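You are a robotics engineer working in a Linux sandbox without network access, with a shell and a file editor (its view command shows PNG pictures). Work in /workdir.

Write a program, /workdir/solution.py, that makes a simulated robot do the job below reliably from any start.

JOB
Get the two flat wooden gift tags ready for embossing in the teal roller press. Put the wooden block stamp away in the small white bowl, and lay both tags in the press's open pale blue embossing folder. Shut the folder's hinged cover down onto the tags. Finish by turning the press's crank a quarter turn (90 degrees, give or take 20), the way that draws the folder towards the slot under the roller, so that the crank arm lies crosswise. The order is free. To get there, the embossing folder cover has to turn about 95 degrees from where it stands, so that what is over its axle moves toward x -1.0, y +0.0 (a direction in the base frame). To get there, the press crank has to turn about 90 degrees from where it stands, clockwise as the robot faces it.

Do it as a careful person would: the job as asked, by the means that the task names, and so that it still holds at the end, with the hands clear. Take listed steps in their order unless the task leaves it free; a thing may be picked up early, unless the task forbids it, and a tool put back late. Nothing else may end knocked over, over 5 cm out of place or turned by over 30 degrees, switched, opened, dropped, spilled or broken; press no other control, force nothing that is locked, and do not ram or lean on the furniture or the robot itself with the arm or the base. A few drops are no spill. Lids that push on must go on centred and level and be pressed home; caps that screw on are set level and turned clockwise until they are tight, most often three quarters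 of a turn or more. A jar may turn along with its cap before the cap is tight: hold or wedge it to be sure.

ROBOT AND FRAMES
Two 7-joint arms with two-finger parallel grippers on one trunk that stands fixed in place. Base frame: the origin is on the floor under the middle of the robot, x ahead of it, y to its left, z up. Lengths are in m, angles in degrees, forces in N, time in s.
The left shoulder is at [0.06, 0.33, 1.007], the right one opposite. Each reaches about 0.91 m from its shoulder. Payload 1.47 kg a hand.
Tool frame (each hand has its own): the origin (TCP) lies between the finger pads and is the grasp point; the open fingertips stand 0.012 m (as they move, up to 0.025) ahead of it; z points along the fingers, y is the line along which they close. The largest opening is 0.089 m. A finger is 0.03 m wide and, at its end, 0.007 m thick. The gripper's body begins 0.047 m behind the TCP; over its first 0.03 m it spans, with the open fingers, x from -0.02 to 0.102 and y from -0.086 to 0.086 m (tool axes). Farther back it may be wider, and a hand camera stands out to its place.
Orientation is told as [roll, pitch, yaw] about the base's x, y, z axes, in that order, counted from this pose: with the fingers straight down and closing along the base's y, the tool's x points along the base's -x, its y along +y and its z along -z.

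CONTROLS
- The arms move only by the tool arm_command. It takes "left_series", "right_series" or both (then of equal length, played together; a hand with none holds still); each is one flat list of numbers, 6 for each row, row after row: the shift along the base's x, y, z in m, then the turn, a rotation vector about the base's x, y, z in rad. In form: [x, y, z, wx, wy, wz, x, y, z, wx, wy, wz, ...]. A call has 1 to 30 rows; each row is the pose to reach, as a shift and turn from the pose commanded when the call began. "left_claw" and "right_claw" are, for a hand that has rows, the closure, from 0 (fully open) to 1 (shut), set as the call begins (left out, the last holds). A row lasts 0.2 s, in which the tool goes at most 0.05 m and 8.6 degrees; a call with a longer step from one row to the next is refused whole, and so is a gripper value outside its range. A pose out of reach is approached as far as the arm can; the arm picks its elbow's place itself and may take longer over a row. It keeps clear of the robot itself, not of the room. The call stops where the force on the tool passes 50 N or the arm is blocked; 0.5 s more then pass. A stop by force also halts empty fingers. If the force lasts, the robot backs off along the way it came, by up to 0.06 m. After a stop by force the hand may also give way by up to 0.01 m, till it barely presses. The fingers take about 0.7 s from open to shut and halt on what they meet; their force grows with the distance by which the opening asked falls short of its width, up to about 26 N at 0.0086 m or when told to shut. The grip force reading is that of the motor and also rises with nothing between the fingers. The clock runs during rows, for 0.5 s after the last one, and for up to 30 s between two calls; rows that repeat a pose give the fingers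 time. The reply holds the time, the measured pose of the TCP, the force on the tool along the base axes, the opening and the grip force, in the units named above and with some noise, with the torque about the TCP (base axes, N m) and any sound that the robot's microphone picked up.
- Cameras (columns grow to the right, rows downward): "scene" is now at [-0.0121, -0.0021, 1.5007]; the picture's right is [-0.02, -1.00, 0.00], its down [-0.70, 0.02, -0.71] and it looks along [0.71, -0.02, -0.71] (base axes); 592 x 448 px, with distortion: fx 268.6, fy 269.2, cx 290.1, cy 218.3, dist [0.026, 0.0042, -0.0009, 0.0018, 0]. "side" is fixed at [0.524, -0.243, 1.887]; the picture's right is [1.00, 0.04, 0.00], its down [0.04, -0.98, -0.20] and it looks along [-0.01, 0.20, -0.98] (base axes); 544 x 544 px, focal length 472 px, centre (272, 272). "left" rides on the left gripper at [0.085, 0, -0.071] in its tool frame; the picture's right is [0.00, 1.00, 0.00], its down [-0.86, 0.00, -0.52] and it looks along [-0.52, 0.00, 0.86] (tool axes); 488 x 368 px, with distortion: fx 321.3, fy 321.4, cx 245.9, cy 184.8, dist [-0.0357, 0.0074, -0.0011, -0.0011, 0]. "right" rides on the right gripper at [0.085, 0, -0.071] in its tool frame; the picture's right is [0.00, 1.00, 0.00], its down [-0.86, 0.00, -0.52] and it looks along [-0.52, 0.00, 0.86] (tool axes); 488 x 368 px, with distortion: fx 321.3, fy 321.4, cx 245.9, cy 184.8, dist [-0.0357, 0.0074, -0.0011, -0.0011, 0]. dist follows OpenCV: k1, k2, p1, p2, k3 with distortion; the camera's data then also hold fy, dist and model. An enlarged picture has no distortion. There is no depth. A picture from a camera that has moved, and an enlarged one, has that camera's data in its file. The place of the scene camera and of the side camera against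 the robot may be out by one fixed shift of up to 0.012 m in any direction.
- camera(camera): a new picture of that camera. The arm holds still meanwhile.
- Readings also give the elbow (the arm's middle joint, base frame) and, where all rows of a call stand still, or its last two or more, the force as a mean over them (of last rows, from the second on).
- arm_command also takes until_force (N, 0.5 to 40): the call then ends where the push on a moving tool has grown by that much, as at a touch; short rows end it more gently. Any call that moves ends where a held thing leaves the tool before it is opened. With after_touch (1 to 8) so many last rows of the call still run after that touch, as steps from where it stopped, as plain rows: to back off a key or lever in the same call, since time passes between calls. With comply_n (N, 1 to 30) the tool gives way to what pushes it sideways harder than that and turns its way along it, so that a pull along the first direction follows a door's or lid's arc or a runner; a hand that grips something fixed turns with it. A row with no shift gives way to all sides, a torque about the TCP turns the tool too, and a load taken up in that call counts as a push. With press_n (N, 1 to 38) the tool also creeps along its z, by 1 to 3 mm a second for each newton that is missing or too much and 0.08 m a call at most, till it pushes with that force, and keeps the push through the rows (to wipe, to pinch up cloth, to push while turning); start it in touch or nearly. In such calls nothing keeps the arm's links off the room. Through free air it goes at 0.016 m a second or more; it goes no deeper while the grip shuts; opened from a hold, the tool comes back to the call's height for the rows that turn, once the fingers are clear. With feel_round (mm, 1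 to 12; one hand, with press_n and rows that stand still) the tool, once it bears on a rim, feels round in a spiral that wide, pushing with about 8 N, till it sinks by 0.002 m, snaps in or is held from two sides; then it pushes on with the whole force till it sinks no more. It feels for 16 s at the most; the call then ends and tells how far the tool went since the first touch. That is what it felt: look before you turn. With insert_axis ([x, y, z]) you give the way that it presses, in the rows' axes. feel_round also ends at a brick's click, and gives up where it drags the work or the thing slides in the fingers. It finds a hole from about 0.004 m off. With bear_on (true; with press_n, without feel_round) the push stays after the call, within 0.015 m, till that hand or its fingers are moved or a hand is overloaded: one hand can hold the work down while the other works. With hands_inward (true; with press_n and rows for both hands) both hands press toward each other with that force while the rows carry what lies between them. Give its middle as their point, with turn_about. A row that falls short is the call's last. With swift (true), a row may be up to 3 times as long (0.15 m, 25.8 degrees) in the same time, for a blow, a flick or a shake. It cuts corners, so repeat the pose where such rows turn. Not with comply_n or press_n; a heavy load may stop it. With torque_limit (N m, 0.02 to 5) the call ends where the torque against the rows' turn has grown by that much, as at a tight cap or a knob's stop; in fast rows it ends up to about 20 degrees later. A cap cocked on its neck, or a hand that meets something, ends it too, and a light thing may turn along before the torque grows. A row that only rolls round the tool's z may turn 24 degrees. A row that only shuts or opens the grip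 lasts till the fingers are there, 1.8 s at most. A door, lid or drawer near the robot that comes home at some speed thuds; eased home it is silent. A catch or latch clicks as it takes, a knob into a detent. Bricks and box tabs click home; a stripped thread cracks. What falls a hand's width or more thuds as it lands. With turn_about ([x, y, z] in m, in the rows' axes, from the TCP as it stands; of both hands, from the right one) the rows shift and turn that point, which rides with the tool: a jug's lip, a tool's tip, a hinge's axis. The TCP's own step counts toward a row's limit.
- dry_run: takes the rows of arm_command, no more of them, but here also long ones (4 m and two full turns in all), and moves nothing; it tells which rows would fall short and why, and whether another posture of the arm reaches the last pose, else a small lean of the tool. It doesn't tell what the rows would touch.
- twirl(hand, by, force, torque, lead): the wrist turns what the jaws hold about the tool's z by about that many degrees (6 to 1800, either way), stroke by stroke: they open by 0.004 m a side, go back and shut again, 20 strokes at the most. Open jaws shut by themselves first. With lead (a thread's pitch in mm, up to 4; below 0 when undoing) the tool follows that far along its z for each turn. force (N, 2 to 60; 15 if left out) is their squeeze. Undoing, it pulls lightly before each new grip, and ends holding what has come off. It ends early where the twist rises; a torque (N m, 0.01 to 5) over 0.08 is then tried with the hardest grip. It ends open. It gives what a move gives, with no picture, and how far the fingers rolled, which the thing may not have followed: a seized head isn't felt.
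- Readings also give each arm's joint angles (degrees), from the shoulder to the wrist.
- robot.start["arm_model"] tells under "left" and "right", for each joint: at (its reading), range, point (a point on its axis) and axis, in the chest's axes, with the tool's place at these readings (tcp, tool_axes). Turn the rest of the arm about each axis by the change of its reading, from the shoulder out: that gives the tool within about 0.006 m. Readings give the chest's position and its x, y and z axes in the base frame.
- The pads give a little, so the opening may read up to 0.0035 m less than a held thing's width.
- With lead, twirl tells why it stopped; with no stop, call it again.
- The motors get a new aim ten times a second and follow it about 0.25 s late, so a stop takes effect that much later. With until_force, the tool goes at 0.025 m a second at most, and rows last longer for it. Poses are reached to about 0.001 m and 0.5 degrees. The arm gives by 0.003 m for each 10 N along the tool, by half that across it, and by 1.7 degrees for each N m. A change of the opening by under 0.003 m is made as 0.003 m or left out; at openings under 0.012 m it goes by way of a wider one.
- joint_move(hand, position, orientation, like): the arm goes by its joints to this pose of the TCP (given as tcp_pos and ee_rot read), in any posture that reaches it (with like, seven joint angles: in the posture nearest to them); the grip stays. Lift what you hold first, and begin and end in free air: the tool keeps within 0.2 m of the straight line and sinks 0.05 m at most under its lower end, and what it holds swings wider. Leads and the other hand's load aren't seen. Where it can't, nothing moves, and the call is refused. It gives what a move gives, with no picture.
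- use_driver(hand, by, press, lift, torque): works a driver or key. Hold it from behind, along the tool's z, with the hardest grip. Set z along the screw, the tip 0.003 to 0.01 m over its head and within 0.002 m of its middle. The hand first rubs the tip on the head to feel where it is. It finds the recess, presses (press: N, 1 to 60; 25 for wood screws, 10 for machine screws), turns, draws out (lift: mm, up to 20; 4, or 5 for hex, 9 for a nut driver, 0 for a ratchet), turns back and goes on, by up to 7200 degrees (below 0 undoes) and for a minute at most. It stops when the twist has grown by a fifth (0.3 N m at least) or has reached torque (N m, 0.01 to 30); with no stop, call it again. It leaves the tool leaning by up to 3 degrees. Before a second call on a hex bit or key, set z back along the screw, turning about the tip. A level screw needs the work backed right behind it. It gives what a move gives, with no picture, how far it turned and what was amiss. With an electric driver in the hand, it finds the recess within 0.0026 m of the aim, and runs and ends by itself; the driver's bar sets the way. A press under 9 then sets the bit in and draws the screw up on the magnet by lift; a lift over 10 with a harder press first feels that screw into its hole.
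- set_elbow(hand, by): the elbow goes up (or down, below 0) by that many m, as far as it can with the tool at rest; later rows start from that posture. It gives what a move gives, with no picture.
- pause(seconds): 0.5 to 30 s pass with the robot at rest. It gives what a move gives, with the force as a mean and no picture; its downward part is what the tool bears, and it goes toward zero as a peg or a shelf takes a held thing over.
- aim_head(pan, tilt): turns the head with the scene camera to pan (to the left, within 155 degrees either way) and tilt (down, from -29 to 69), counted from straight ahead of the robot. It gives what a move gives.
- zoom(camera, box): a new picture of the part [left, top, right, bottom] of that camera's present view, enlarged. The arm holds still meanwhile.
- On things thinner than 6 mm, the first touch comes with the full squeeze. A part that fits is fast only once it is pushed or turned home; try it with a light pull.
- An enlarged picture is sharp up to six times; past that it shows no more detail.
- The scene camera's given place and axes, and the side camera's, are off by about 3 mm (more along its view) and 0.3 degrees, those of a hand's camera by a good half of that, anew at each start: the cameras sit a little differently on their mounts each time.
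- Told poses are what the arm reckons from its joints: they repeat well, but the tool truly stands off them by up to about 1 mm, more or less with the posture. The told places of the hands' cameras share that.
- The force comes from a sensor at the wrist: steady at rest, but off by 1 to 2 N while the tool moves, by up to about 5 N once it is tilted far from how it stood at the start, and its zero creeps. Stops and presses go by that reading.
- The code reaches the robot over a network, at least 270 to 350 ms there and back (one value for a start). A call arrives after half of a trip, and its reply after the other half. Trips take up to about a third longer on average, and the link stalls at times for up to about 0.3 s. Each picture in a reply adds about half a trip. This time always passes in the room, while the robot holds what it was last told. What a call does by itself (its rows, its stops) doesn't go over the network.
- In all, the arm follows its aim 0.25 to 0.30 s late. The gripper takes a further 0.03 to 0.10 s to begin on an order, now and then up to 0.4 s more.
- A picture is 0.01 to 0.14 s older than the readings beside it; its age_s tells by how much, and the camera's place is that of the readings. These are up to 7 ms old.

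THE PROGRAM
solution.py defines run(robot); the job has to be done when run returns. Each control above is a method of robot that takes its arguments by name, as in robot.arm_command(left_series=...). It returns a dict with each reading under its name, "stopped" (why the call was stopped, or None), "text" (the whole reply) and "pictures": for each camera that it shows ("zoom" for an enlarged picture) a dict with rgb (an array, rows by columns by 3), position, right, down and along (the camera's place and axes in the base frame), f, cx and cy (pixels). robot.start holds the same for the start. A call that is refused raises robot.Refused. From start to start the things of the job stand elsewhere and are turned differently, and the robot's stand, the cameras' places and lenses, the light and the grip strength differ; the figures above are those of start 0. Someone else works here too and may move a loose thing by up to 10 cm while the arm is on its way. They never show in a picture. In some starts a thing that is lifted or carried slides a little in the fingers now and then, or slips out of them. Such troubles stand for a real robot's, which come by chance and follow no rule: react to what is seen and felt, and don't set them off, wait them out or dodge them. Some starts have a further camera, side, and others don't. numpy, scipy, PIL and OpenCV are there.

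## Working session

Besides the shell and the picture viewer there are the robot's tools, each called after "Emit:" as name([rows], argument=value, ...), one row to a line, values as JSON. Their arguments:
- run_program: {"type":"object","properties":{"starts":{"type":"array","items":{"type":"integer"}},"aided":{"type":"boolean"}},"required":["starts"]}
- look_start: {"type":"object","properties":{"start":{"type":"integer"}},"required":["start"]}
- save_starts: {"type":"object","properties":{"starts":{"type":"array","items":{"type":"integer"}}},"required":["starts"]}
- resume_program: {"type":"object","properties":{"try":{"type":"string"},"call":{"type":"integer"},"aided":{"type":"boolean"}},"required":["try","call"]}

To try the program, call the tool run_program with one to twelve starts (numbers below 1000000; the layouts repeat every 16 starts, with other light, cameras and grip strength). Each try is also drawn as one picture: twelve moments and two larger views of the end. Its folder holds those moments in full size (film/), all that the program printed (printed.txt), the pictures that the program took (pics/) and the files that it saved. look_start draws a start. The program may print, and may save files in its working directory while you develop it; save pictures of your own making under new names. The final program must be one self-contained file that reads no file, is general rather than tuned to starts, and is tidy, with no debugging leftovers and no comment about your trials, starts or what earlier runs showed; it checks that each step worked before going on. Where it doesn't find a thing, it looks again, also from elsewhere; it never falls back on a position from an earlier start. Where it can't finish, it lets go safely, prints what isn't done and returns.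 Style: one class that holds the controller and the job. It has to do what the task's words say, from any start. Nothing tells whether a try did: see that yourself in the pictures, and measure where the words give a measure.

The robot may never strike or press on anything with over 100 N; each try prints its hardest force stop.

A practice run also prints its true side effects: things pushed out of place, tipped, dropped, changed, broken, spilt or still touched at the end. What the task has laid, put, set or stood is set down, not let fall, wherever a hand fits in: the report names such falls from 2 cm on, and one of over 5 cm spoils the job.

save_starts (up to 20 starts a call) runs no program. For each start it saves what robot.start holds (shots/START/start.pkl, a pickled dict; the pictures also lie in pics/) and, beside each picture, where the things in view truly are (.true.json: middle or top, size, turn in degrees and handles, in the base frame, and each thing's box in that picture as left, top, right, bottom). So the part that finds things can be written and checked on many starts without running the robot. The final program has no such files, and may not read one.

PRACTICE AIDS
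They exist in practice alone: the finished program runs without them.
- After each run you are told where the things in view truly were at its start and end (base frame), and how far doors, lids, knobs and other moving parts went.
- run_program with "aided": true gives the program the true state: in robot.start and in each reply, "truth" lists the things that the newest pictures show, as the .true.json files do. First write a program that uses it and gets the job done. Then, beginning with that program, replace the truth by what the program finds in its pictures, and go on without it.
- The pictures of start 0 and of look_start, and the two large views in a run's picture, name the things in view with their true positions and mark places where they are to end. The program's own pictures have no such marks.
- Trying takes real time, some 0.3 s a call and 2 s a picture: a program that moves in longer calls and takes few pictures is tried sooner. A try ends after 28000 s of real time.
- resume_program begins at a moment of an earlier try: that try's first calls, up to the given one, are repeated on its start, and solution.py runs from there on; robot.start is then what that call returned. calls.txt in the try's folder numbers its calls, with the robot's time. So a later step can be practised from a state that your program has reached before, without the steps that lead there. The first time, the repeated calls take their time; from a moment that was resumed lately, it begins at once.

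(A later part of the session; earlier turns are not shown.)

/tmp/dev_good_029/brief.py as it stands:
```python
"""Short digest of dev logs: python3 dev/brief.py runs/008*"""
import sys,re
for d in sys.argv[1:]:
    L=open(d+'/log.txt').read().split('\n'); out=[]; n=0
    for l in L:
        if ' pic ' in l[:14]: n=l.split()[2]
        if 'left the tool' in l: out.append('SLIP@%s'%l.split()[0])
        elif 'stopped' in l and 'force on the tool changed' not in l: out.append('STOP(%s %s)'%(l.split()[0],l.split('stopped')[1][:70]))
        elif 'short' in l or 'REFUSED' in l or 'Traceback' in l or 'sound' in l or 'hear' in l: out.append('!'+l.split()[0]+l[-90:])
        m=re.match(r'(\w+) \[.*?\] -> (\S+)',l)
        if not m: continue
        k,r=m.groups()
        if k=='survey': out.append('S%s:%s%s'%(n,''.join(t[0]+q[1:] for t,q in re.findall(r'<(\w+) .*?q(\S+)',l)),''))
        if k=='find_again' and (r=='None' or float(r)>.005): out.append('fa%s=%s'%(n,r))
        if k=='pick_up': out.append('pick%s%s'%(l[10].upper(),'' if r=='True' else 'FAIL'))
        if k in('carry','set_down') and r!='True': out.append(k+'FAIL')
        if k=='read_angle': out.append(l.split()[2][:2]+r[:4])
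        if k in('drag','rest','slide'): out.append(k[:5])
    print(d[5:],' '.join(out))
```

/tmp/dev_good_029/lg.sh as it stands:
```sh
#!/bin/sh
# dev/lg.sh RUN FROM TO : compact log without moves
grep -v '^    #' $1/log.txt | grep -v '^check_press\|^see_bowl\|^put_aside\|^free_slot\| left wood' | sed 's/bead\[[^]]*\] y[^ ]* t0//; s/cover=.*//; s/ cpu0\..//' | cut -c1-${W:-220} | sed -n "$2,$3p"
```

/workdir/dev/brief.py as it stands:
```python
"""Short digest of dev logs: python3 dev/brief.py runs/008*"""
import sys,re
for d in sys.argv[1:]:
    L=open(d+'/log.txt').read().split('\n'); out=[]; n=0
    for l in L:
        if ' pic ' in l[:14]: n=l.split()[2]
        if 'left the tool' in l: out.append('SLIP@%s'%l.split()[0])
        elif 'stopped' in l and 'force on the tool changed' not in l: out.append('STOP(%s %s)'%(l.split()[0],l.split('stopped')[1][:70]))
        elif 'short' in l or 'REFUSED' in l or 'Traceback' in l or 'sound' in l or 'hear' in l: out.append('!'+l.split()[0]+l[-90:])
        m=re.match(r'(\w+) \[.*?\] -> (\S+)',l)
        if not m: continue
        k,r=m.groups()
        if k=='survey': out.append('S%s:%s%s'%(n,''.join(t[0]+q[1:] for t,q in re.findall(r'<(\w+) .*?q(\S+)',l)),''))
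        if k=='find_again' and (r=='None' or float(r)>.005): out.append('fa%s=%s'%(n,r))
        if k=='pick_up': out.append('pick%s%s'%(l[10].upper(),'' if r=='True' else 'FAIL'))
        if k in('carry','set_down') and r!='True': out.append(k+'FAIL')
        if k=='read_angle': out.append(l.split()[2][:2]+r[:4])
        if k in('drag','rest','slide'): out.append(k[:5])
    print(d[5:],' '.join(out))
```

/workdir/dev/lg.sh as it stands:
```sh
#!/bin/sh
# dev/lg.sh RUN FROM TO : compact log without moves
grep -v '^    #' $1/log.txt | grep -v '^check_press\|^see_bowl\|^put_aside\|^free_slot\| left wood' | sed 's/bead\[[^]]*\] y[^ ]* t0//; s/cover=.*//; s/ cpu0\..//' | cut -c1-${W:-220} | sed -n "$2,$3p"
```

Emit:
run_program(starts=[139,140,141,142,143,144,145,146,147,148,161,162])

```text
start 139: the program ran to its end; ended at 254 s after 135 calls; force stops 0; side effects: none; picture: runs/034_start139/film.png
truly, at the start (base frame, m): wood block stamp middle [0.648, -0.015, 0.819], turned -90.0 degrees; bead dish middle [0.6, -0.456, 0.776], turned -96.0 degrees; plywood gift tag middle [0.68, -0.19, 0.761], turned 0.0 degrees; embossing folder top [0.658, -0.015, 0.806], turned -90.0 degrees; plywood gift tag middle [0.573, -0.167, 0.761], turned 161.0 degrees; embossing folder cover middle [0.73, -0.015, 0.876], turned to 95.0 degrees (shut 0.0, open 99.0); press crank middle [0.534, 0.1, 0.863], turned to 0.0 degrees (shut 0.0, open 360.0); press roller middle [0.66, 0.1, 0.831], turned to 0.0 degrees (shut 0.0, open 360.0)
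truly, at the end (base frame, m): wood block stamp middle [0.601, -0.456, 0.777], turned -90.0 degrees; bead dish middle [0.6, -0.456, 0.776], turned -96.0 degrees; plywood gift tag middle [0.655, -0.049, 0.808], turned 176.0 degrees; embossing folder top [0.658, -0.001, 0.806], turned -90.0 degrees; plywood gift tag middle [0.654, 0.019, 0.807], turned 180.0 degrees; embossing folder cover middle [0.657, -0.001, 0.813], turned to 3.9 degrees (shut 0.0, open 99.0); press crank middle [0.534, 0.068, 0.831], turned to 89.8 degrees (shut 0.0, open 360.0); press roller middle [0.66, 0.1, 0.831], turned to 41.1 degrees (shut 0.0, open 360.0); embossing press middle [0.66, 0.1, 0.819], turned -90.0 degrees; press bed middle [0.66, -0.001, 0.8], slid to 0.0143 (shut 0.0, open 0.23)
truly, parts that move: embossing folder cover turns from 0 (shut) to 99 (open) degrees: 95 at the start, 3.9 to 95.1 on the way, 3.9 at the end; press crank turns from 0 (shut) to 360 (open) degrees: 0 at the start, 0 to 89.8 on the way, 89.8 at the end; press roller turns from 0 (shut) to 360 (open) degrees: 0 at the start, 0 to 41.1 on the way, 41.1 at the end; press bed slides from 0 (shut) to 230 (open) mm: 0 at the start, 0 to 14.3 on the way, 14.3 at the end; punch plunger slides from 0 (shut) to 16 (open) mm: -0 at the start, -0 to -0 on the way, -0 at the end; punch lever turns from -9 (shut) to 2 (open) degrees: -9 at the start, -9 to -9 on the way, -9 at the end
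Done: stamp in the bowl, tags under the cover, crank crosswise.
clock 253.1 pics 39 calls 135

start 140: the program ran to its end; ended at 277 s after 137 calls; force stops 0; side effects: none; picture: runs/034_start140/film.png
truly, at the start (base frame, m): wood block stamp middle [0.598, 0.035, 0.819], turned -90.0 degrees; bead dish middle [0.64, -0.376, 0.776], turned 120.0 degrees; plywood gift tag middle [0.643, -0.155, 0.761], turned -140.0 degrees; embossing folder top [0.608, 0.035, 0.806], turned -90.0 degrees; plywood gift tag middle [0.483, -0.207, 0.761], turned 95.0 degrees; embossing folder cover middle [0.68, 0.035, 0.876], turned to 95.0 degrees (shut 0.0, open 99.0); press crank middle [0.484, 0.15, 0.863], turned to 0.0 degrees (shut 0.0, open 360.0)
truly, at the end (base frame, m): wood block stamp middle [0.641, -0.376, 0.777], turned -89.0 degrees; bead dish middle [0.64, -0.376, 0.776], turned 120.0 degrees; plywood gift tag middle [0.6, 0.071, 0.807], turned 0.0 degrees; embossing folder top [0.608, 0.05, 0.806], turned -90.0 degrees; plywood gift tag middle [0.605, 0.002, 0.807], turned -179.0 degrees; embossing folder cover middle [0.607, 0.05, 0.813], turned to 3.7 degrees (shut 0.0, open 99.0); press crank middle [0.484, 0.118, 0.83], turned to 91.6 degrees (shut 0.0, open 360.0); press roller middle [0.61, 0.15, 0.831], turned to 41.9 degrees (shut 0.0, open 360.0); embossing press middle [0.61, 0.15, 0.819], turned -90.0 degrees; press bed middle [0.61, 0.05, 0.8], slid to 0.0146 (shut 0.0, open 0.23); silicone mat middle [0.817, -0.434, 0.761], its own corners [[0.724, -0.384, 0.761], [0.767, -0.527, 0.761], [0.91, -0.483, 0.761], [0.866, -0.34, 0.761]], 100% lying open; crinkled foil piece middle [0.833, -0.386, 0.762], its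 own corners [[0.773, -0.331, 0.76], [0.8, -0.443, 0.764], [0.894, -0.439, 0.764], [0.866, -0.315, 0.761]], 100% lying open; white backing paper middle [0.845, -0.392, 0.763], its own corners [[0.784, -0.33, 0.761], [0.83, -0.422, 0.778], [0.905, -0.457, 0.767], [0.872, -0.31, 0.761]], 95% lying open; printed backing paper middle [0.815, -0.498, 0.764], its own corners [[0.768, -0.489, 0.77], [0.769, -0.558, 0.761], [0.863, -0.556, 0.76], [0.862, -0.488, 0.77]], 77% lying open; grid paper sheet middle [0.85, -0.398, 0.76], its own corners [[0.71, -0.182, 0.76], [0.71, -0.614, 0.76], [0.99, -0.614, 0.76], [0.99, -0.182, 0.76]], 100% lying open
truly, parts that move: embossing folder cover turns from 0 (shut) to 99 (open) degrees: 95 at the start, 3.7 to 95.1 on the way, 3.7 at the end; press crank turns from 0 (shut) to 360 (open) degrees: 0 at the start, 0 to 91.6 on the way, 91.6 at the end; press roller turns from 0 (shut) to 360 (open) degrees: 0 at the start, 0 to 41.9 on the way, 41.9 at the end; press bed slides from 0 (shut) to 230 (open) mm: 0 at the start, 0 to 14.6 on the way, 14.6 at the end; punch plunger slides from 0 (shut) to 16 (open) mm: -0 at the start, -0 to -0 on the way, -0 at the end; punch lever turns from -9 (shut) to 2 (open) degrees: -9 at the start, -9 to -9 on the way, -9 at the end
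Done: stamp in the bowl, tags under the cover, crank crosswise.
clock 276.5 pics 39 calls 137

start 141: the program ran to its end; ended at 304 s after 153 calls; force stops 0; side effects: none; picture: runs/034_start141/film.png
truly, at the start (base frame, m): wood block stamp middle [0.648, 0.035, 0.819], turned -90.0 degrees; bead dish middle [0.562, -0.467, 0.776], turned -28.0 degrees; plywood gift tag middle [0.692, -0.117, 0.761], turned 148.0 degrees; embossing folder top [0.658, 0.035, 0.806], turned -90.0 degrees; plywood gift tag middle [0.585, -0.142, 0.761], turned 18.0 degrees; embossing folder cover middle [0.73, 0.035, 0.876], turned to 95.0 degrees (shut 0.0, open 99.0); press crank middle [0.534, 0.15, 0.863], turned to 0.0 degrees (shut 0.0, open 360.0); press roller middle [0.66, 0.15, 0.831], turned to 0.0 degrees (shut 0.0, open 360.0); embossing press middle [0.66, 0.15, 0.819], turned -90.0 degrees; press bed middle [0.66, 0.035, 0.8], slid to 0.0 (shut 0.0, open 0.23)
truly, at the end (base frame, m): wood block stamp middle [0.561, -0.469, 0.777], turned -113.0 degrees; bead dish middle [0.562, -0.467, 0.776], turned -28.0 degrees; plywood gift tag middle [0.653, 0.07, 0.807], turned -180.0 degrees; embossing folder top [0.658, 0.049, 0.806], turned -90.0 degrees; plywood gift tag middle [0.651, 0.002, 0.807], turned 180.0 degrees; embossing folder cover middle [0.657, 0.049, 0.813], turned to 3.6 degrees (shut 0.0, open 99.0); press crank middle [0.534, 0.118, 0.831], turned to 90.3 degrees (shut 0.0, open 360.0); press roller middle [0.66, 0.15, 0.831], turned to 41.3 degrees (shut 0.0, open 360.0); embossing press middle [0.66, 0.15, 0.819], turned -90.0 degrees; press bed middle [0.66, 0.049, 0.8], slid to 0.0144 (shut 0.0, open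 0.23)
truly, parts that move: embossing folder cover turns from 0 (shut) to 99 (open) degrees: 95 at the start, 3.6 to 95.1 on the way, 3.6 at the end; press crank turns from 0 (shut) to 360 (open) degrees: 0 at the start, 0 to 90.3 on the way, 90.3 at the end; press roller turns from 0 (shut) to 360 (open) degrees: 0 at the start, 0 to 41.3 on the way, 41.3 at the end; press bed slides from 0 (shut) to 230 (open) mm: 0 at the start, 0 to 14.4 on the way, 14.4 at the end; punch plunger slides from 0 (shut) to 16 (open) mm: -0 at the start, -0 to -0 on the way, -0 at the end; punch lever turns from -9 (shut) to 2 (open) degrees: -9 at the start, -9 to -9 on the way, -9 at the end
Done: stamp in the bowl, tags under the cover, crank crosswise.
clock 302.9 pics 41 calls 153

start 142: the program ran to its end; ended at 223 s after 109 calls; force stops 0; side effects: none; picture: runs/034_start142/film.png
truly, at the start (base frame, m): wood block stamp middle [0.598, 0.085, 0.819], turned -90.0 degrees; bead dish middle [0.534, -0.266, 0.776], turned 127.0 degrees; plywood gift tag middle [0.613, -0.073, 0.761], turned -55.0 degrees; embossing folder top [0.608, 0.085, 0.806], turned -90.0 degrees; plywood gift tag middle [0.498, -0.132, 0.761], turned 71.0 degrees; embossing folder cover middle [0.68, 0.085, 0.876], turned to 95.0 degrees (shut 0.0, open 99.0); press crank middle [0.484, 0.2, 0.863], turned to 0.0 degrees (shut 0.0, open 360.0); press roller middle [0.61, 0.2, 0.831], turned to 0.0 degrees (shut 0.0, open 360.0); press bed middle [0.61, 0.085, 0.8], slid to 0.0 (shut 0.0, open 0.23); embossing press middle [0.61, 0.2, 0.819], turned -90.0 degrees
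truly, at the end (base frame, m): wood block stamp middle [0.539, -0.271, 0.779], turned -91.0 degrees; bead dish middle [0.535, -0.268, 0.776], turned 126.0 degrees; plywood gift tag middle [0.6, 0.122, 0.808], turned 0.0 degrees; embossing folder top [0.608, 0.099, 0.806], turned -90.0 degrees; plywood gift tag middle [0.596, 0.053, 0.807], turned -180.0 degrees; embossing folder cover middle [0.607, 0.099, 0.812], turned to 3.1 degrees (shut 0.0, open 99.0); press crank middle [0.484, 0.168, 0.831], turned to 89.3 degrees (shut 0.0, open 360.0); press roller middle [0.61, 0.2, 0.831], turned to 40.9 degrees (shut 0.0, open 360.0); embossing press middle [0.61, 0.2, 0.819], turned -90.0 degrees; press bed middle [0.61, 0.099, 0.8], slid to 0.0143 (shut 0.0, open 0.23); silicone mat middle [0.817, -0.384, 0.761], its own corners [[0.724, -0.334, 0.761], [0.767, -0.477, 0.761], [0.91, -0.433, 0.761], [0.866, -0.29, 0.761]], 100% lying open; printed backing paper middle [0.815, -0.448, 0.764], its own corners [[0.768, -0.439, 0.77], [0.769, -0.508, 0.761], [0.863, -0.506, 0.76], [0.862, -0.438, 0.77]], 77% lying open; red and green acetate leaf middle [0.78, -0.517, 0.761], its own corners [[0.755, -0.493, 0.761], [0.756, -0.542, 0.761], [0.807, -0.536, 0.761], [0.811, -0.498, 0.761]], 100% lying open; crinkled foil piece middle [0.833, -0.336, 0.762], its own corners [[0.773, -0.281, 0.76], [0.8, -0.393, 0.764], [0.894, -0.389, 0.764], [0.866, -0.265, 0.761]], 100% lying open; white backing paper middle [0.845, -0.342, 0.763], its own corners [[0.784, -0.28, 0.761], [0.83, -0.372, 0.778], [0.905, -0.407, 0.767], [0.872, -0.26, 0.761]], 95% lying open; grid paper sheet middle [0.85, -0.348, 0.76], its own corners [[0.71, -0.132, 0.76], [0.71, -0.564, 0.76], [0.99, -0.564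, 0.76], [0.99, -0.132, 0.76]], 100% lying open
truly, parts that move: embossing folder cover turns from 0 (shut) to 99 (open) degrees: 95 at the start, 3.1 to 95.1 on the way, 3.1 at the end; press crank turns from 0 (shut) to 360 (open) degrees: 0 at the start, 0 to 89.3 on the way, 89.3 at the end; press roller turns from 0 (shut) to 360 (open) degrees: 0 at the start, 0 to 40.9 on the way, 40.9 at the end; press bed slides from 0 (shut) to 230 (open) mm: 0 at the start, 0 to 14.3 on the way, 14.3 at the end; punch lever turns from -9 (shut) to 2 (open) degrees: -9 at the start, -9 to -9 on the way, -9 at the end; punch plunger slides from 0 (shut) to 16 (open) mm: -0 at the start, -0 to -0 on the way, -0 at the end
Done: stamp in the bowl, tags under the cover, crank crosswise.
clock 222.4 pics 30 calls 109

start 143: the program ran to its end; ended at 307 s after 161 calls; force stops 0; side effects: none; picture: runs/034_start143/film.png
truly, at the start (base frame, m): wood block stamp middle [0.598, 0.035, 0.819], turned -90.0 degrees; bead dish middle [0.517, -0.46, 0.776], turned 59.0 degrees; plywood gift tag middle [0.614, -0.131, 0.761], turned -74.0 degrees; embossing folder top [0.608, 0.035, 0.806], turned -90.0 degrees; plywood gift tag middle [0.577, -0.249, 0.761], turned -167.0 degrees; embossing folder cover middle [0.68, 0.035, 0.876], turned to 95.0 degrees (shut 0.0, open 99.0); press crank middle [0.484, 0.15, 0.863], turned to 0.0 degrees (shut 0.0, open 360.0); press roller middle [0.61, 0.15, 0.831], turned to 0.0 degrees (shut 0.0, open 360.0); embossing press middle [0.61, 0.15, 0.819], turned -90.0 degrees; press bed middle [0.61, 0.035, 0.8], slid to 0.0 (shut 0.0, open 0.23)
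truly, at the end (base frame, m): wood block stamp middle [0.517, -0.461, 0.777], turned -90.0 degrees; bead dish middle [0.517, -0.46, 0.776], turned 59.0 degrees; plywood gift tag middle [0.605, 0.071, 0.808], turned 0.0 degrees; embossing folder top [0.608, 0.049, 0.806], turned -90.0 degrees; plywood gift tag middle [0.606, 0.0, 0.808], turned 0.0 degrees; embossing folder cover middle [0.607, 0.049, 0.813], turned to 4.1 degrees (shut 0.0, open 99.0); press crank middle [0.484, 0.118, 0.83], turned to 91.1 degrees (shut 0.0, open 360.0); press roller middle [0.61, 0.15, 0.831], turned to 41.7 degrees (shut 0.0, open 360.0); embossing press middle [0.61, 0.15, 0.819], turned -90.0 degrees; press bed middle [0.61, 0.049, 0.8], slid to 0.0145 (shut 0.0, open 0.23); silicone mat middle [0.817, -0.434, 0.761], its own corners [[0.724, -0.384, 0.761], [0.767, -0.527, 0.761], [0.91, -0.483, 0.761], [0.866, -0.34, 0.761]], 100% lying open; crinkled foil piece middle [0.833, -0.386, 0.762], its own corners [[0.773, -0.331, 0.76], [0.8, -0.443, 0.764], [0.894, -0.439, 0.764], [0.866, -0.315, 0.761]], 100% lying open; white backing paper middle [0.845, -0.392, 0.763], its own corners [[0.784, -0.33, 0.761], [0.83, -0.422, 0.778], [0.905, -0.457, 0.767], [0.872, -0.31, 0.761]], 95% lying open; printed backing paper middle [0.815, -0.498, 0.764], its own corners [[0.768, -0.489, 0.77], [0.769, -0.558, 0.761], [0.863, -0.556, 0.76], [0.862, -0.488, 0.77]], 77% lying open; grid paper sheet middle [0.85, -0.398, 0.76], its own corners [[0.71, -0.182, 0.76], [0.71, -0.614, 0.76], [0.99, -0.614, 0.76], [0.99, -0.182, 0.76]], 100% lying open
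truly, parts that move: embossing folder cover turns from 0 (shut) to 99 (open) degrees: 95 at the start, 4.1 to 95.2 on the way, 4.1 at the end; press crank turns from 0 (shut) to 360 (open) degrees: 0 at the start, 0 to 91.1 on the way, 91.1 at the end; press roller turns from 0 (shut) to 360 (open) degrees: 0 at the start, 0 to 41.7 on the way, 41.7 at the end; press bed slides from 0 (shut) to 230 (open) mm: 0 at the start, 0 to 14.5 on the way, 14.5 at the end; punch plunger slides from 0 (shut) to 16 (open) mm: -0 at the start, -0 to -0 on the way, -0 at the end; punch lever turns from -9 (shut) to 2 (open) degrees: -9 at the start, -9 to -9 on the way, -9 at the end
Done: stamp in the bowl, tags under the cover, crank crosswise.
clock 306.3 pics 46 calls 161

start 144: the program ran to its end; ended at 249 s after 123 calls; force stops 0; side effects: none; picture: runs/034_start144/film.png
truly, at the start (base frame, m): wood block stamp middle [0.598, 0.035, 0.819], turned -90.0 degrees; bead dish middle [0.635, -0.44, 0.776], turned 100.0 degrees; plywood gift tag middle [0.474, -0.276, 0.761], turned 121.0 degrees; embossing folder top [0.608, 0.035, 0.806], turned -90.0 degrees; plywood gift tag middle [0.597, -0.171, 0.761], turned 161.0 degrees; embossing folder cover middle [0.68, 0.035, 0.876], turned to 95.0 degrees (shut 0.0, open 99.0); press crank middle [0.484, 0.15, 0.863], turned to 0.0 degrees (shut 0.0, open 360.0); press roller middle [0.61, 0.15, 0.831], turned to 0.0 degrees (shut 0.0, open 360.0)
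truly, at the end (base frame, m): wood block stamp middle [0.634, -0.44, 0.777], turned -95.0 degrees; bead dish middle [0.635, -0.44, 0.776], turned 100.0 degrees; plywood gift tag middle [0.597, 0.001, 0.807], turned -180.0 degrees; embossing folder top [0.608, 0.049, 0.806], turned -90.0 degrees; plywood gift tag middle [0.6, 0.073, 0.807], turned -180.0 degrees; embossing folder cover middle [0.607, 0.049, 0.812], turned to 3.2 degrees (shut 0.0, open 99.0); press crank middle [0.484, 0.118, 0.831], turned to 88.8 degrees (shut 0.0, open 360.0); press roller middle [0.61, 0.15, 0.831], turned to 40.6 degrees (shut 0.0, open 360.0); embossing press middle [0.61, 0.15, 0.819], turned -90.0 degrees; press bed middle [0.61, 0.049, 0.8], slid to 0.0142 (shut 0.0, open 0.23); silicone mat middle [0.817, -0.434, 0.761], its own corners [[0.724, -0.384, 0.761], [0.767, -0.527, 0.761], [0.91, -0.483, 0.761], [0.866, -0.34, 0.761]], 100% lying open; crinkled foil piece middle [0.833, -0.386, 0.762], its own corners [[0.773, -0.331, 0.76], [0.8, -0.443, 0.764], [0.894, -0.439, 0.764], [0.866, -0.315, 0.761]], 100% lying open; white backing paper middle [0.845, -0.392, 0.763], its own corners [[0.784, -0.33, 0.761], [0.83, -0.422, 0.778], [0.905, -0.457, 0.767], [0.872, -0.31, 0.761]], 95% lying open; printed backing paper middle [0.815, -0.498, 0.764], its own corners [[0.768, -0.489, 0.77], [0.769, -0.558, 0.761], [0.863, -0.556, 0.76], [0.862, -0.488, 0.77]], 77% lying open; grid paper sheet middle [0.85, -0.398, 0.76], its own corners [[0.71, -0.182, 0.76], [0.71, -0.614, 0.76], [0.99, -0.614, 0.76], [0.99, -0.182, 0.76]], 100% lying open
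truly, parts that move: embossing folder cover turns from 0 (shut) to 99 (open) degrees: 95 at the start, 3.2 to 95.1 on the way, 3.2 at the end; press crank turns from 0 (shut) to 360 (open) degrees: 0 at the start, 0 to 88.8 on the way, 88.8 at the end; press roller turns from 0 (shut) to 360 (open) degrees: 0 at the start, 0 to 40.6 on the way, 40.6 at the end; press bed slides from 0 (shut) to 230 (open) mm: 0 at the start, 0 to 14.2 on the way, 14.2 at the end; punch plunger slides from 0 (shut) to 16 (open) mm: -0 at the start, -0 to -0 on the way, -0 at the end; punch lever turns from -9 (shut) to 2 (open) degrees: -9 at the start, -9 to -9 on the way, -9 at the end
Done: stamp in the bowl, tags under the cover, crank crosswise.
clock 248.4 pics 36 calls 123

start 145: the program ran to its end; ended at 332 s after 164 calls; force stops 0; side effects: none; picture: runs/034_start145/film.png
truly, at the start (base frame, m): wood block stamp middle [0.698, -0.015, 0.819], turned -90.0 degrees; bead dish middle [0.636, -0.498, 0.776], turned -31.0 degrees; plywood gift tag middle [0.73, -0.19, 0.761], turned 0.0 degrees; embossing folder top [0.708, -0.015, 0.806], turned -90.0 degrees; plywood gift tag middle [0.604, -0.349, 0.761], turned 83.0 degrees; embossing folder cover middle [0.78, -0.015, 0.876], turned to 95.0 degrees (shut 0.0, open 99.0); press crank middle [0.584, 0.1, 0.863], turned to 0.0 degrees (shut 0.0, open 360.0)
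truly, at the end (base frame, m): wood block stamp middle [0.634, -0.5, 0.778], turned -108.0 degrees; bead dish middle [0.636, -0.498, 0.776], turned -31.0 degrees; plywood gift tag middle [0.704, 0.018, 0.807], turned 180.0 degrees; embossing folder top [0.708, 0.0, 0.806], turned -90.0 degrees; plywood gift tag middle [0.705, -0.053, 0.807], turned 180.0 degrees; embossing folder cover middle [0.707, 0.0, 0.813], turned to 3.9 degrees (shut 0.0, open 99.0); press crank middle [0.584, 0.068, 0.829], turned to 92.3 degrees (shut 0.0, open 360.0); press roller middle [0.71, 0.1, 0.831], turned to 42.2 degrees (shut 0.0, open 360.0); embossing press middle [0.71, 0.1, 0.819], turned -90.0 degrees; press bed middle [0.71, 0.0, 0.8], slid to 0.0147 (shut 0.0, open 0.23)
truly, parts that move: embossing folder cover turns from 0 (shut) to 99 (open) degrees: 95 at the start, 3.9 to 95.1 on the way, 3.9 at the end; press crank turns from 0 (shut) to 360 (open) degrees: 0 at the start, 0 to 92.3 on the way, 92.3 at the end; press roller turns from 0 (shut) to 360 (open) degrees: 0 at the start, 0 to 42.2 on the way, 42.2 at the end; press bed slides from 0 (shut) to 230 (open) mm: 0 at the start, 0 to 14.7 on the way, 14.7 at the end; punch plunger slides from 0 (shut) to 16 (open) mm: -0 at the start, -0 to -0 on the way, -0 at the end; punch lever turns from -9 (shut) to 2 (open) degrees: -9 at the start, -9 to -9 on the way, -9 at the end
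Done: stamp in the bowl, tags under the cover, crank crosswise.
clock 331.5 pics 52 calls 164

start 146: the program ran to its end; ended at 219 s after 109 calls; force stops 0; side effects: none; picture: runs/034_start146/film.png
truly, at the start (base frame, m): wood block stamp middle [0.698, -0.015, 0.819], turned -90.0 degrees; bead dish middle [0.678, -0.361, 0.776], turned -6.0 degrees; plywood gift tag middle [0.754, -0.22, 0.761], turned 98.0 degrees; embossing folder top [0.708, -0.015, 0.806], turned -90.0 degrees; plywood gift tag middle [0.677, -0.177, 0.761], turned -110.0 degrees; embossing folder cover middle [0.78, -0.015, 0.876], turned to 95.0 degrees (shut 0.0, open 99.0); press crank middle [0.584, 0.1, 0.863], turned to 0.0 degrees (shut 0.0, open 360.0)
truly, at the end (base frame, m): wood block stamp middle [0.68, -0.363, 0.777], turned -91.0 degrees; bead dish middle [0.678, -0.361, 0.776], turned -6.0 degrees; plywood gift tag middle [0.701, -0.047, 0.807], turned -179.0 degrees; embossing folder top [0.708, -0.001, 0.806], turned -90.0 degrees; plywood gift tag middle [0.699, 0.024, 0.807], turned 1.0 degrees; embossing folder cover middle [0.707, -0.001, 0.813], turned to 3.4 degrees (shut 0.0, open 99.0); press crank middle [0.584, 0.068, 0.831], turned to 90.3 degrees (shut 0.0, open 360.0); press roller middle [0.71, 0.1, 0.831], turned to 41.3 degrees (shut 0.0, open 360.0); embossing press middle [0.71, 0.1, 0.819], turned -90.0 degrees; press bed middle [0.71, -0.001, 0.8], slid to 0.0144 (shut 0.0, open 0.23)
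truly, parts that move: embossing folder cover turns from 0 (shut) to 99 (open) degrees: 95 at the start, 3.4 to 95.1 on the way, 3.4 at the end; press crank turns from 0 (shut) to 360 (open) degrees: 0 at the start, 0 to 90.3 on the way, 90.3 at the end; press roller turns from 0 (shut) to 360 (open) degrees: 0 at the start, 0 to 41.3 on the way, 41.3 at the end; press bed slides from 0 (shut) to 230 (open) mm: 0 at the start, 0 to 14.4 on the way, 14.4 at the end; punch plunger slides from 0 (shut) to 16 (open) mm: -0 at the start, -0 to -0 on the way, -0 at the end; punch lever turns from -9 (shut) to 2 (open) degrees: -9 at the start, -9 to -9 on the way, -9 at the end
Done: stamp in the bowl, tags under the cover, crank crosswise.
clock 218.3 pics 30 calls 109

start 147: the program ran to its end; ended at 266 s after 130 calls; force stops 0; side effects: none; picture: runs/034_start147/film.png
truly, at the start (base frame, m): wood block stamp middle [0.648, 0.085, 0.819], turned -90.0 degrees; bead dish middle [0.552, -0.365, 0.776], turned -154.0 degrees; plywood gift tag middle [0.68, -0.09, 0.761], turned 0.0 degrees; embossing folder top [0.658, 0.085, 0.806], turned -90.0 degrees; plywood gift tag middle [0.587, -0.071, 0.761], turned -65.0 degrees; embossing folder cover middle [0.73, 0.085, 0.876], turned to 95.0 degrees (shut 0.0, open 99.0); press crank middle [0.534, 0.2, 0.863], turned to 0.0 degrees (shut 0.0, open 360.0); press roller middle [0.66, 0.2, 0.831], turned to 0.0 degrees (shut 0.0, open 360.0)
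truly, at the end (base frame, m): wood block stamp middle [0.556, -0.367, 0.778], turned -90.0 degrees; bead dish middle [0.552, -0.365, 0.776], turned -154.0 degrees; plywood gift tag middle [0.649, 0.054, 0.807], turned -180.0 degrees; embossing folder top [0.658, 0.099, 0.806], turned -90.0 degrees; plywood gift tag middle [0.653, 0.149, 0.808], turned 0.0 degrees; embossing folder cover middle [0.657, 0.099, 0.813], turned to 3.5 degrees (shut 0.0, open 99.0); press crank middle [0.534, 0.168, 0.832], turned to 87.5 degrees (shut 0.0, open 360.0); press roller middle [0.66, 0.2, 0.831], turned to 40.0 degrees (shut 0.0, open 360.0); embossing press middle [0.66, 0.2, 0.819], turned -90.0 degrees; press bed middle [0.66, 0.099, 0.8], slid to 0.014 (shut 0.0, open 0.23)
truly, parts that move: embossing folder cover turns from 0 (shut) to 99 (open) degrees: 95 at the start, 3.5 to 95.2 on the way, 3.5 at the end; press crank turns from 0 (shut) to 360 (open) degrees: 0 at the start, 0 to 87.5 on the way, 87.5 at the end; press roller turns from 0 (shut) to 360 (open) degrees: 0 at the start, 0 to 40 on the way, 40 at the end; press bed slides from 0 (shut) to 230 (open) mm: 0 at the start, 0 to 14 on the way, 14 at the end; punch plunger slides from 0 (shut) to 16 (open) mm: -0 at the start, -0 to -0 on the way, -0 at the end; punch lever turns from -9 (shut) to 2 (open) degrees: -9 at the start, -9 to -9 on the way, -9 at the end
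Done: stamp in the bowl, tags under the cover, crank crosswise.
clock 265.0 pics 34 calls 130

start 148: the program ran to its end; ended at 231 s after 112 calls; force stops 0; side effects: none; picture: runs/034_start148/film.png
truly, at the start (base frame, m): wood block stamp middle [0.648, -0.015, 0.819], turned -90.0 degrees; bead dish middle [0.591, -0.384, 0.776], turned 151.0 degrees; plywood gift tag middle [0.701, -0.188, 0.761], turned -98.0 degrees; embossing folder top [0.658, -0.015, 0.806], turned -90.0 degrees; plywood gift tag middle [0.538, -0.181, 0.761], turned -163.0 degrees; embossing folder cover middle [0.73, -0.015, 0.876], turned to 95.0 degrees (shut 0.0, open 99.0); press crank middle [0.534, 0.1, 0.863], turned to 0.0 degrees (shut 0.0, open 360.0)
truly, at the end (base frame, m): wood block stamp middle [0.591, -0.381, 0.778], turned -91.0 degrees; bead dish middle [0.591, -0.384, 0.776], turned 151.0 degrees; plywood gift tag middle [0.65, -0.049, 0.807], turned 180.0 degrees; embossing folder top [0.658, -0.001, 0.806], turned -90.0 degrees; plywood gift tag middle [0.651, 0.023, 0.808], turned 0.0 degrees; embossing folder cover middle [0.657, -0.001, 0.813], turned to 3.4 degrees (shut 0.0, open 99.0); press crank middle [0.534, 0.068, 0.831], turned to 90.1 degrees (shut 0.0, open 360.0); press roller middle [0.66, 0.1, 0.831], turned to 41.2 degrees (shut 0.0, open 360.0); embossing press middle [0.66, 0.1, 0.819], turned -90.0 degrees; press bed middle [0.66, -0.001, 0.8], slid to 0.0144 (shut 0.0, open 0.23)
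truly, parts that move: embossing folder cover turns from 0 (shut) to 99 (open) degrees: 95 at the start, 3.3 to 95.1 on the way, 3.4 at the end; press crank turns from 0 (shut) to 360 (open) degrees: 0 at the start, 0 to 90.1 on the way, 90.1 at the end; press roller turns from 0 (shut) to 360 (open) degrees: 0 at the start, 0 to 41.2 on the way, 41.2 at the end; press bed slides from 0 (shut) to 230 (open) mm: 0 at the start, 0 to 14.4 on the way, 14.4 at the end; punch plunger slides from 0 (shut) to 16 (open) mm: -0 at the start, -0 to -0 on the way, -0 at the end; punch lever turns from -9 (shut) to 2 (open) degrees: -9 at the start, -9 to -9 on the way, -9 at the end
Done: stamp in the bowl, tags under the cover, crank crosswise.
clock 229.9 pics 30 calls 112

start 161: the program ran to its end; ended at 238 s after 116 calls; force stops 0; side effects: none; picture: runs/034_start161/film.png
truly, at the start (base frame, m): wood block stamp middle [0.698, -0.015, 0.819], turned -90.0 degrees; bead dish middle [0.636, -0.498, 0.776], turned -31.0 degrees; plywood gift tag middle [0.73, -0.19, 0.761], turned 0.0 degrees; embossing folder top [0.708, -0.015, 0.806], turned -90.0 degrees; plywood gift tag middle [0.604, -0.349, 0.761], turned 83.0 degrees; embossing folder cover middle [0.78, -0.015, 0.876], turned to 95.0 degrees (shut 0.0, open 99.0); press crank middle [0.584, 0.1, 0.863], turned to 0.0 degrees (shut 0.0, open 360.0)
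truly, at the end (base frame, m): wood block stamp middle [0.638, -0.498, 0.777], turned -90.0 degrees; bead dish middle [0.636, -0.498, 0.776], turned -31.0 degrees; plywood gift tag middle [0.701, 0.021, 0.807], turned -179.0 degrees; embossing folder top [0.708, 0.0, 0.806], turned -90.0 degrees; plywood gift tag middle [0.702, -0.049, 0.807], turned -180.0 degrees; embossing folder cover middle [0.707, 0.0, 0.813], turned to 3.5 degrees (shut 0.0, open 99.0); press crank middle [0.584, 0.068, 0.829], turned to 92.6 degrees (shut 0.0, open 360.0); press roller middle [0.71, 0.1, 0.831], turned to 42.4 degrees (shut 0.0, open 360.0); embossing press middle [0.71, 0.1, 0.819], turned -90.0 degrees; press bed middle [0.71, 0.0, 0.8], slid to 0.0148 (shut 0.0, open 0.23)
truly, parts that move: embossing folder cover turns from 0 (shut) to 99 (open) degrees: 95 at the start, 3.5 to 95.1 on the way, 3.5 at the end; press crank turns from 0 (shut) to 360 (open) degrees: 0 at the start, 0 to 92.6 on the way, 92.6 at the end; press roller turns from 0 (shut) to 360 (open) degrees: 0 at the start, 0 to 42.4 on the way, 42.4 at the end; press bed slides from 0 (shut) to 230 (open) mm: 0 at the start, 0 to 14.8 on the way, 14.8 at the end; punch plunger slides from 0 (shut) to 16 (open) mm: -0 at the start, -0 to -0 on the way, -0 at the end; punch lever turns from -9 (shut) to 2 (open) degrees: -9 at the start, -9 to -9 on the way, -9 at the end
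Done: stamp in the bowl, tags under the cover, crank crosswise.
clock 236.9 pics 33 calls 116

start 162: the program ran to its end; ended at 258 s after 128 calls; force stops 0; side effects: none; picture: runs/034_start162/film.png
truly, at the start (base frame, m): wood block stamp middle [0.698, -0.015, 0.819], turned -90.0 degrees; bead dish middle [0.678, -0.361, 0.776], turned -6.0 degrees; plywood gift tag middle [0.754, -0.22, 0.761], turned 98.0 degrees; embossing folder top [0.708, -0.015, 0.806], turned -90.0 degrees; plywood gift tag middle [0.677, -0.177, 0.761], turned -110.0 degrees; embossing folder cover middle [0.78, -0.015, 0.876], turned to 95.0 degrees (shut 0.0, open 99.0); press crank middle [0.584, 0.1, 0.863], turned to 0.0 degrees (shut 0.0, open 360.0)
truly, at the end (base frame, m): wood block stamp middle [0.679, -0.362, 0.777], turned -90.0 degrees; bead dish middle [0.678, -0.361, 0.776], turned -6.0 degrees; plywood gift tag middle [0.7, -0.053, 0.807], turned -180.0 degrees; embossing folder top [0.708, 0.0, 0.806], turned -90.0 degrees; plywood gift tag middle [0.701, 0.018, 0.808], turned 0.0 degrees; embossing folder cover middle [0.707, 0.0, 0.813], turned to 3.4 degrees (shut 0.0, open 99.0); press crank middle [0.584, 0.068, 0.829], turned to 93.7 degrees (shut 0.0, open 360.0); press roller middle [0.71, 0.1, 0.831], turned to 42.9 degrees (shut 0.0, open 360.0); embossing press middle [0.71, 0.1, 0.819], turned -90.0 degrees; press bed middle [0.71, 0.0, 0.8], slid to 0.015 (shut 0.0, open 0.23)
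truly, parts that move: embossing folder cover turns from 0 (shut) to 99 (open) degrees: 95 at the start, 3.4 to 95.2 on the way, 3.4 at the end; press crank turns from 0 (shut) to 360 (open) degrees: 0 at the start, 0 to 93.7 on the way, 93.7 at the end; press roller turns from 0 (shut) to 360 (open) degrees: 0 at the start, 0 to 42.9 on the way, 42.9 at the end; press bed slides from 0 (shut) to 230 (open) mm: 0 at the start, 0 to 15 on the way, 15 at the end; punch plunger slides from 0 (shut) to 16 (open) mm: -0 at the start, -0 to -0 on the way, -0 at the end; punch lever turns from -9 (shut) to 2 (open) degrees: -9 at the start, -9 to -9 on the way, -9 at the end
Done: stamp in the bowl, tags under the cover, crank crosswise.
clock 257.7 pics 35 calls 128
```

```bash
cd /workdir; python3 dev/brief.py runs/034* | cut -c1-420
```

```text
034_start139 rest S5:s.00t.00t.00 pickS S12:t.00t.00s.00 pickTFAIL S18:t.00t.00s.00 pickT S25:t.00t.00s.00 pickT SLIP@#92 set_downFAIL S32:t.00t.00s.00 co94.0 rest co4.00 rest rest cr-1.0 cr92.0
034_start140 rest S5:s.00t.00t.00 pickS S12:t.00t.00s.00 pickT S19:t.00t.00s.00 pickT SLIP@#70 carryFAIL S25:t.00t.00s.00 pickT S32:t.00t.00s.00 co95.0 rest co5.00 rest rest cr-1.0 cr92.0
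034_start141 rest rest S5:s.00t.00t.00 fa7=0.0493 !#19 far as the arm can: row 6 (row 6: the arm is stretched; short by 0.004 m and 3.0 degrees) rest pickS S12:t.00s.00t.00 pickS S20:t.00t.00s.00 pickT S27:t.00t.00s.00 pickT S34:t.00t.00s.00 co96.0 rest co4.00 rest rest cr0.00 cr91.0
034_start142 rest S5:s.00t.00t.00 pickS S11:t.00t.00s.00 pickT S17:t.00t.00s.00 pickT S23:t.00t.00s.00 co92.0 rest co3.00 rest rest cr-1.0 cr92.0
034_start143 rest S5:s.00t.00t.00 fa6=0.0060 pickS S13:t.00t.00s.00 pickT SLIP@#48 carryFAIL S19:t.00t.00s.00 pickT SLIP@#69 carryFAIL S25:t.00t.00s.00 pickT S32:t.00t.00s.00 fa33=0.0064 pickT S39:t.00t.00s.00 co95.0 rest co5.00 rest rest cr-1.0 cr92.0
034_start144 rest S6:s.00t.00t.00 fa8=0.0473 pickS S15:t.00s.99t.00 pickT S22:t.00s.00t.00 pickT S29:t.00t.00s.99 co92.0 rest co3.00 rest rest cr-1.0 cr93.0
034_start145 rest S6:s.00t.00t.00 fa7=0.0051 fa8=None pickSFAIL S18:t.00t.00s.83 pickS S24:t.00t.00s.00 fa25=0.0063 pickS S31:t.00t.00s.00 fa32=0.0062 pickT S38:t.00t.00s.99 pickT S45:t.00t.00s.99 co96.0 rest co5.00 rest rest cr-1.0 !#162 far as the arm can: row 3 (row 3: the arm is stretched; short by 0.017 m and 0.0 degrees) cr93.0
034_start146 rest S5:s.00t.00t.00 pickS S11:t.00s.00t.00 pickT S17:t.00s.00t.00 pickT S23:t.00t.00s.00 co93.0 rest co4.00 rest rest cr-1.0 !#107 far as the arm can: row 4 (row 4: the arm is stretched; short by 0.012 m and 0.0 degrees) cr91.0
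034_start147 rest S5:t.00s.99t.00 pickS S11:t.00t.00s.92 pickT S17:t.00t.00s.92 pickT S23:t.00t.00s.88 drag pickTFAIL S27:t.00t.00s.89 co92.0 rest co3.00 rest rest cr-1.0 cr91.0
034_start148 rest S5:s.00t.00t.00 pickS S11:t.00t.00s.00 pickT S17:t.00t.00s.00 pickT S23:t.00t.00s.00 co96.0 rest co4.00 rest rest cr0.00 cr90.0
034_start161 rest S5:s.00t.00t.00 pickS S12:t.00t.99s.00 pickT S19:t.00t.00s.00 pickT S26:t.00t.00s.00 co95.0 rest co5.00 rest rest cr-1.0 !#114 far as the arm can: row 3 (row 3: the arm is stretched; short by 0.007 m and 0.0 degrees) cr93.0
034_start162 rest S5:s.00t.00t.00 pickS S11:t.00t.00s.90 pickT SLIP@#42 carryFAIL carryFAIL S16:t.00t.00s.92 pickT S22:t.99t.00s.94 pickT S28:t.99t.00s.89 co94.0 rest co4.00 rest rest cr-1.0 !#126 far as the arm can: row 3 (row 3: the arm is stretched; short by 0.016 m and 0.0 degrees) cr94.0
```

```bash
cd /workdir && W=230 dev/lg.sh runs/034_start162 1 400 | grep -A14 -m1 "pick_up \[<tag" | cut -c1-250; echo ....; W=230 dev/lg.sh runs/034_start162 1 400 | tail -8| cut -c1-250; echo ==139; W=230 dev/lg.sh runs/034_start139 1 400 | grep -v " pic " | sed -n 10,36p | cut -c1-230
```

```text
pick_up [<tag [ 0.6769 -0.1771  0.7619] y250 q1.00 h0.003>] -> True held=<held c[0.0001 0.     0.0207] w0.0559>
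plan_laying [[-0.008, -0.093, 0.046]] -> [0.6974, 0.003, 0.833, 0.0, -6.0, -0.0475]
carry [[0.6974, 0.003, 0.833, 0.0, -6.0, -0.0475]] -> False
carry [[0.6197, -0.2265, 0.7826, 0.0, -0.3, -19.219]] -> False
  #46 pic 14 left
  #49 pic 15 right
  #51 pic 16 right
survey [] -> None bowl=[0.6783, -0.3603, 0.7934] things=[<tag [ 0.6841 -0.0532  0.8079] y-3 q1.00 h0.003>, <tag [ 0.7533 -0.2208  0.7619] y98 q1.00 h0.003>, <stamp [ 0.6774 -0.3607  0.7814] y90 q0.92 h0.019>] cpu1.9
  #54 pic 17 right
find_again [<tag [ 0.6839 -0.0528  0.8079] y-3 q1.00 h0.003>] -> 0.0005
  #56 pic 18 right
find_again [<tag [ 0.6841 -0.0525  0.8079] y-2 q1.00 h0.003>] -> 0.0005
approach [<tag [ 0.6841 -0.0525  0.8079] y-2 q1.00 h0.003>] -> {'pose': '[0.6841, -0.0525, 0.8248, 0.0, 0.0, -2.4102]', 'opening': '0.0720', 'width': '0.0560'}
pick_up [<tag [ 0.6841 -0.0525  0.8081] y-2 q1.00 h0.003>] -> True held=<held c[0.0004 0.     0.0207] w0.0559>
plan_laying [[-0.008, -0.093, 0.046]] -> [0.6977, 0.0029, 0.8333, 0.0, -6.0, -0.0475]
....
  #111 pic 33 right
tag_shows [] -> False
rest [right] -> None
rest [left] -> None
  #116 pic 34 left
read_angle [view, crank] -> -1.0000
  #128 pic 35 left
read_angle [view, crank] -> 94.0000
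==139
set_down [[0.6009, -0.4521, 0.8097, 0.0, 0.0, -90.1], 0.0120] -> True
survey [] -> None bowl=[0.5999, -0.4507, 0.7926] things=[<tag [ 0.572  -0.1654  0.7611] y162 q1.00 h0.003>, <tag [ 0.6787 -0.1874  0.7611] y0 q1.00 h0.003>, <stamp [ 0.6015 -0.4521  0.7806] y91 q1.00 h0.019>] cpu2.7
find_again [<tag [ 0.5719 -0.1649  0.7611] y162 q1.00 h0.003>] -> 0.0004
find_again [<tag [ 0.5723 -0.1649  0.7611] y162 q1.00 h0.003>] -> 0.0004
approach [<tag [ 0.5723 -0.1649  0.7611] y162 q1.00 h0.003>] -> {'pose': '[0.5946, -0.1722, 0.7812, 0.0, 4.0, -18.3381]', 'opening': '0.0640', 'width': '0.0560'}
pick_up [<tag [ 0.5723 -0.1649  0.7611] y162 q1.00 h0.003>] -> False held=None
survey [] -> None bowl=[0.6003, -0.4514, 0.7926] things=[<tag [ 0.573  -0.1654  0.7611] y158 q1.00 h0.003>, <tag [ 0.6788 -0.1872  0.7611] y1 q1.00 h0.003>, <stamp [ 0.6016 -0.4521  0.7806] y91 q1.00 h0.019>] cpu2.5
find_again [<tag [ 0.5734 -0.1652  0.7611] y158 q1.00 h0.003>] -> 0.0004
find_again [<tag [ 0.5736 -0.165   0.7611] y158 q1.00 h0.003>] -> 0.0003
approach [<tag [ 0.5736 -0.165   0.7611] y158 q1.00 h0.003>] -> {'pose': '[0.594, -0.1732, 0.7802, 0.0, 0.0, -21.8076]', 'opening': '0.0640', 'width': '0.0560'}
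pick_up [<tag [ 0.5736 -0.165   0.7615] y158 q1.00 h0.003>] -> True held=<held c[0.0218 0.     0.0206] w0.0560>
plan_laying [[-0.008, -0.093, 0.046]] -> [0.6719, 0.0055, 0.8372, 0.0, -8.0, -0.3083]
carry [[0.6719, 0.0055, 0.8372, 0.0, -8.0, -0.3083]] -> True
check_load [view] -> None held=<held c[0.0223 0.     0.0237] w0.0560>
plan_laying [[-0.008, -0.093, 0.046]] -> [0.672, 0.0055, 0.8406, 0.0, -8.0, -0.3083]
set_down [[0.672, 0.0055, 0.8406, 0.0, -8.0, -0.3083], 0.0080] -> True
survey [] -> None bowl=[0.6004, -0.4503, 0.793] things=[<tag [0.6533 0.0064 0.8075] y180 q1.00 h0.003>, <tag [ 0.6787 -0.1872  0.7615] y1 q1.00 h0.003>, <stamp [ 0.6018 -0.4519  0.781 ] y91 q1.00 h0.019>] cpu2.4
find_again [<tag [ 0.6811 -0.1891  0.7615] y0 q1.00 h0.003>] -> 0.0031
find_again [<tag [ 0.6811 -0.1893  0.7615] y0 q1.00 h0.003>] -> 0.0003
approach [<tag [ 0.6811 -0.1893  0.7615] y0 q1.00 h0.003>] -> {'pose': '[0.6811, -0.1893, 0.7784, 0.0, 0.0, -179.8036]', 'opening': '0.0720', 'width': '0.0560'}
pick_up [<tag [ 0.6811 -0.1893  0.7615] y0 q1.00 h0.003>] -> True held=<held c[-0.0007  0.      0.0207] w0.0560>
plan_laying [[-0.008, -0.164, 0.046]] -> [0.6521, -0.0653, 0.8283, 0.0, 0.0, -0.3083]
carry [[0.6521, -0.0653, 0.8283, 0.0, 0.0, -0.3083]] -> True
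check_load [view] -> None held=<held c[-0.0007  0.      0.0207] w0.0560>
plan_laying [[-0.008, -0.164, 0.046]] -> [0.6521, -0.0653, 0.8283, 0.0, 0.0, -0.3083]
set_down [[0.6521, -0.0653, 0.8283, 0.0, 0.0, -0.3083], 0.0080] -> False
survey [] -> None bowl=[0.5997, -0.4516, 0.793] things=[<tag [0.6533 0.0062 0.8075] y180 q1.00 h0.003>, <tag [ 0.6543 -0.0618  0.8075] y176 q1.00 h0.003>, <stamp [ 0.6016 -0.4523  0.781 ] y91 q1.00 h0.019>] cpu2.4
```

```bash
cd /workdir && cat > dev/moves.py <<'E'
import re,glob,sys,numpy as np
for r in sorted(glob.glob('runs/0*_start*')):
    if not any(k in r for k in('008_','015_','016_','017_','021_','029_','032_','034_','035_','036_','037_')): continue
    try: L=open(r+'/log.txt').read().splitlines()
    except: continue
    B=[np.array([float(x) for x in m.group(1).split(',')]) for l in L for m in [re.search(r'bowl=\[([^\]]*)\]',l)] if m]
    out=[]
    for a,b in zip(B,B[1:]):
        if np.linalg.norm(a-b)>.008: out.append(f'bowl {a[:2].round(3)}->{b[:2].round(3)}')
    for l in L:
        m=re.search(r'find_again \[<tag \[([^\]]*)\].*-> (None|[\d.]+)',l)
        if m and (m.group(2)=='None' or float(m.group(2))>.02): out.append(f'tag {m.group(1)} {m.group(2)}')
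    if out: print(r[5:],'; '.join(out)[:250])
E
python3 dev/moves.py
```

```text
008_start0 bowl [ 0.634 -0.438]->[0.62  0.088]
008_start2 bowl [ 0.676 -0.362]->[ 0.701 -0.422]
015_start15 bowl [ 0.52  -0.432]->[ 0.52  -0.457]; bowl [ 0.521 -0.459]->[ 0.52  -0.431]; bowl [ 0.521 -0.431]->[ 0.518 -0.454]; bowl [ 0.518 -0.454]->[ 0.519 -0.432]; bowl [ 0.518 -0.432]->[ 0.515 -0.447]; bowl [ 0.515 -0.447]->[ 0.518 -0.432]; bowl [ 0.518 -0.
016_start13 bowl [ 0.568 -0.439]->[ 0.563 -0.468]
017_start105 tag  0.5626 -0.1331  0.7621 0.0676
017_start106 tag  0.5768 -0.3872  0.7613 0.0577
021_start109 bowl [ 0.568 -0.44 ]->[ 0.563 -0.465]
021_start111 bowl [ 0.52  -0.436]->[ 0.518 -0.46 ]
021_start112 tag  0.5934 -0.0062  0.8075 0.0302
021_start113 tag  0.6898 -0.2316  0.7631 0.0654
029_start117 tag  0.6675 -0.127   0.7607 None
029_start119 tag  0.5533 -0.2316  0.7623 0.0549
029_start125 bowl [ 0.566 -0.436]->[ 0.57  -0.455]; bowl [ 0.57  -0.455]->[ 0.563 -0.462]
029_start126 tag  0.612  -0.0746  0.7629 None
032_start127 bowl [ 0.52  -0.437]->[ 0.517 -0.46 ]
034_start141 bowl [ 0.567 -0.439]->[ 0.563 -0.464]
034_start143 bowl [ 0.518 -0.432]->[ 0.516 -0.456]
```

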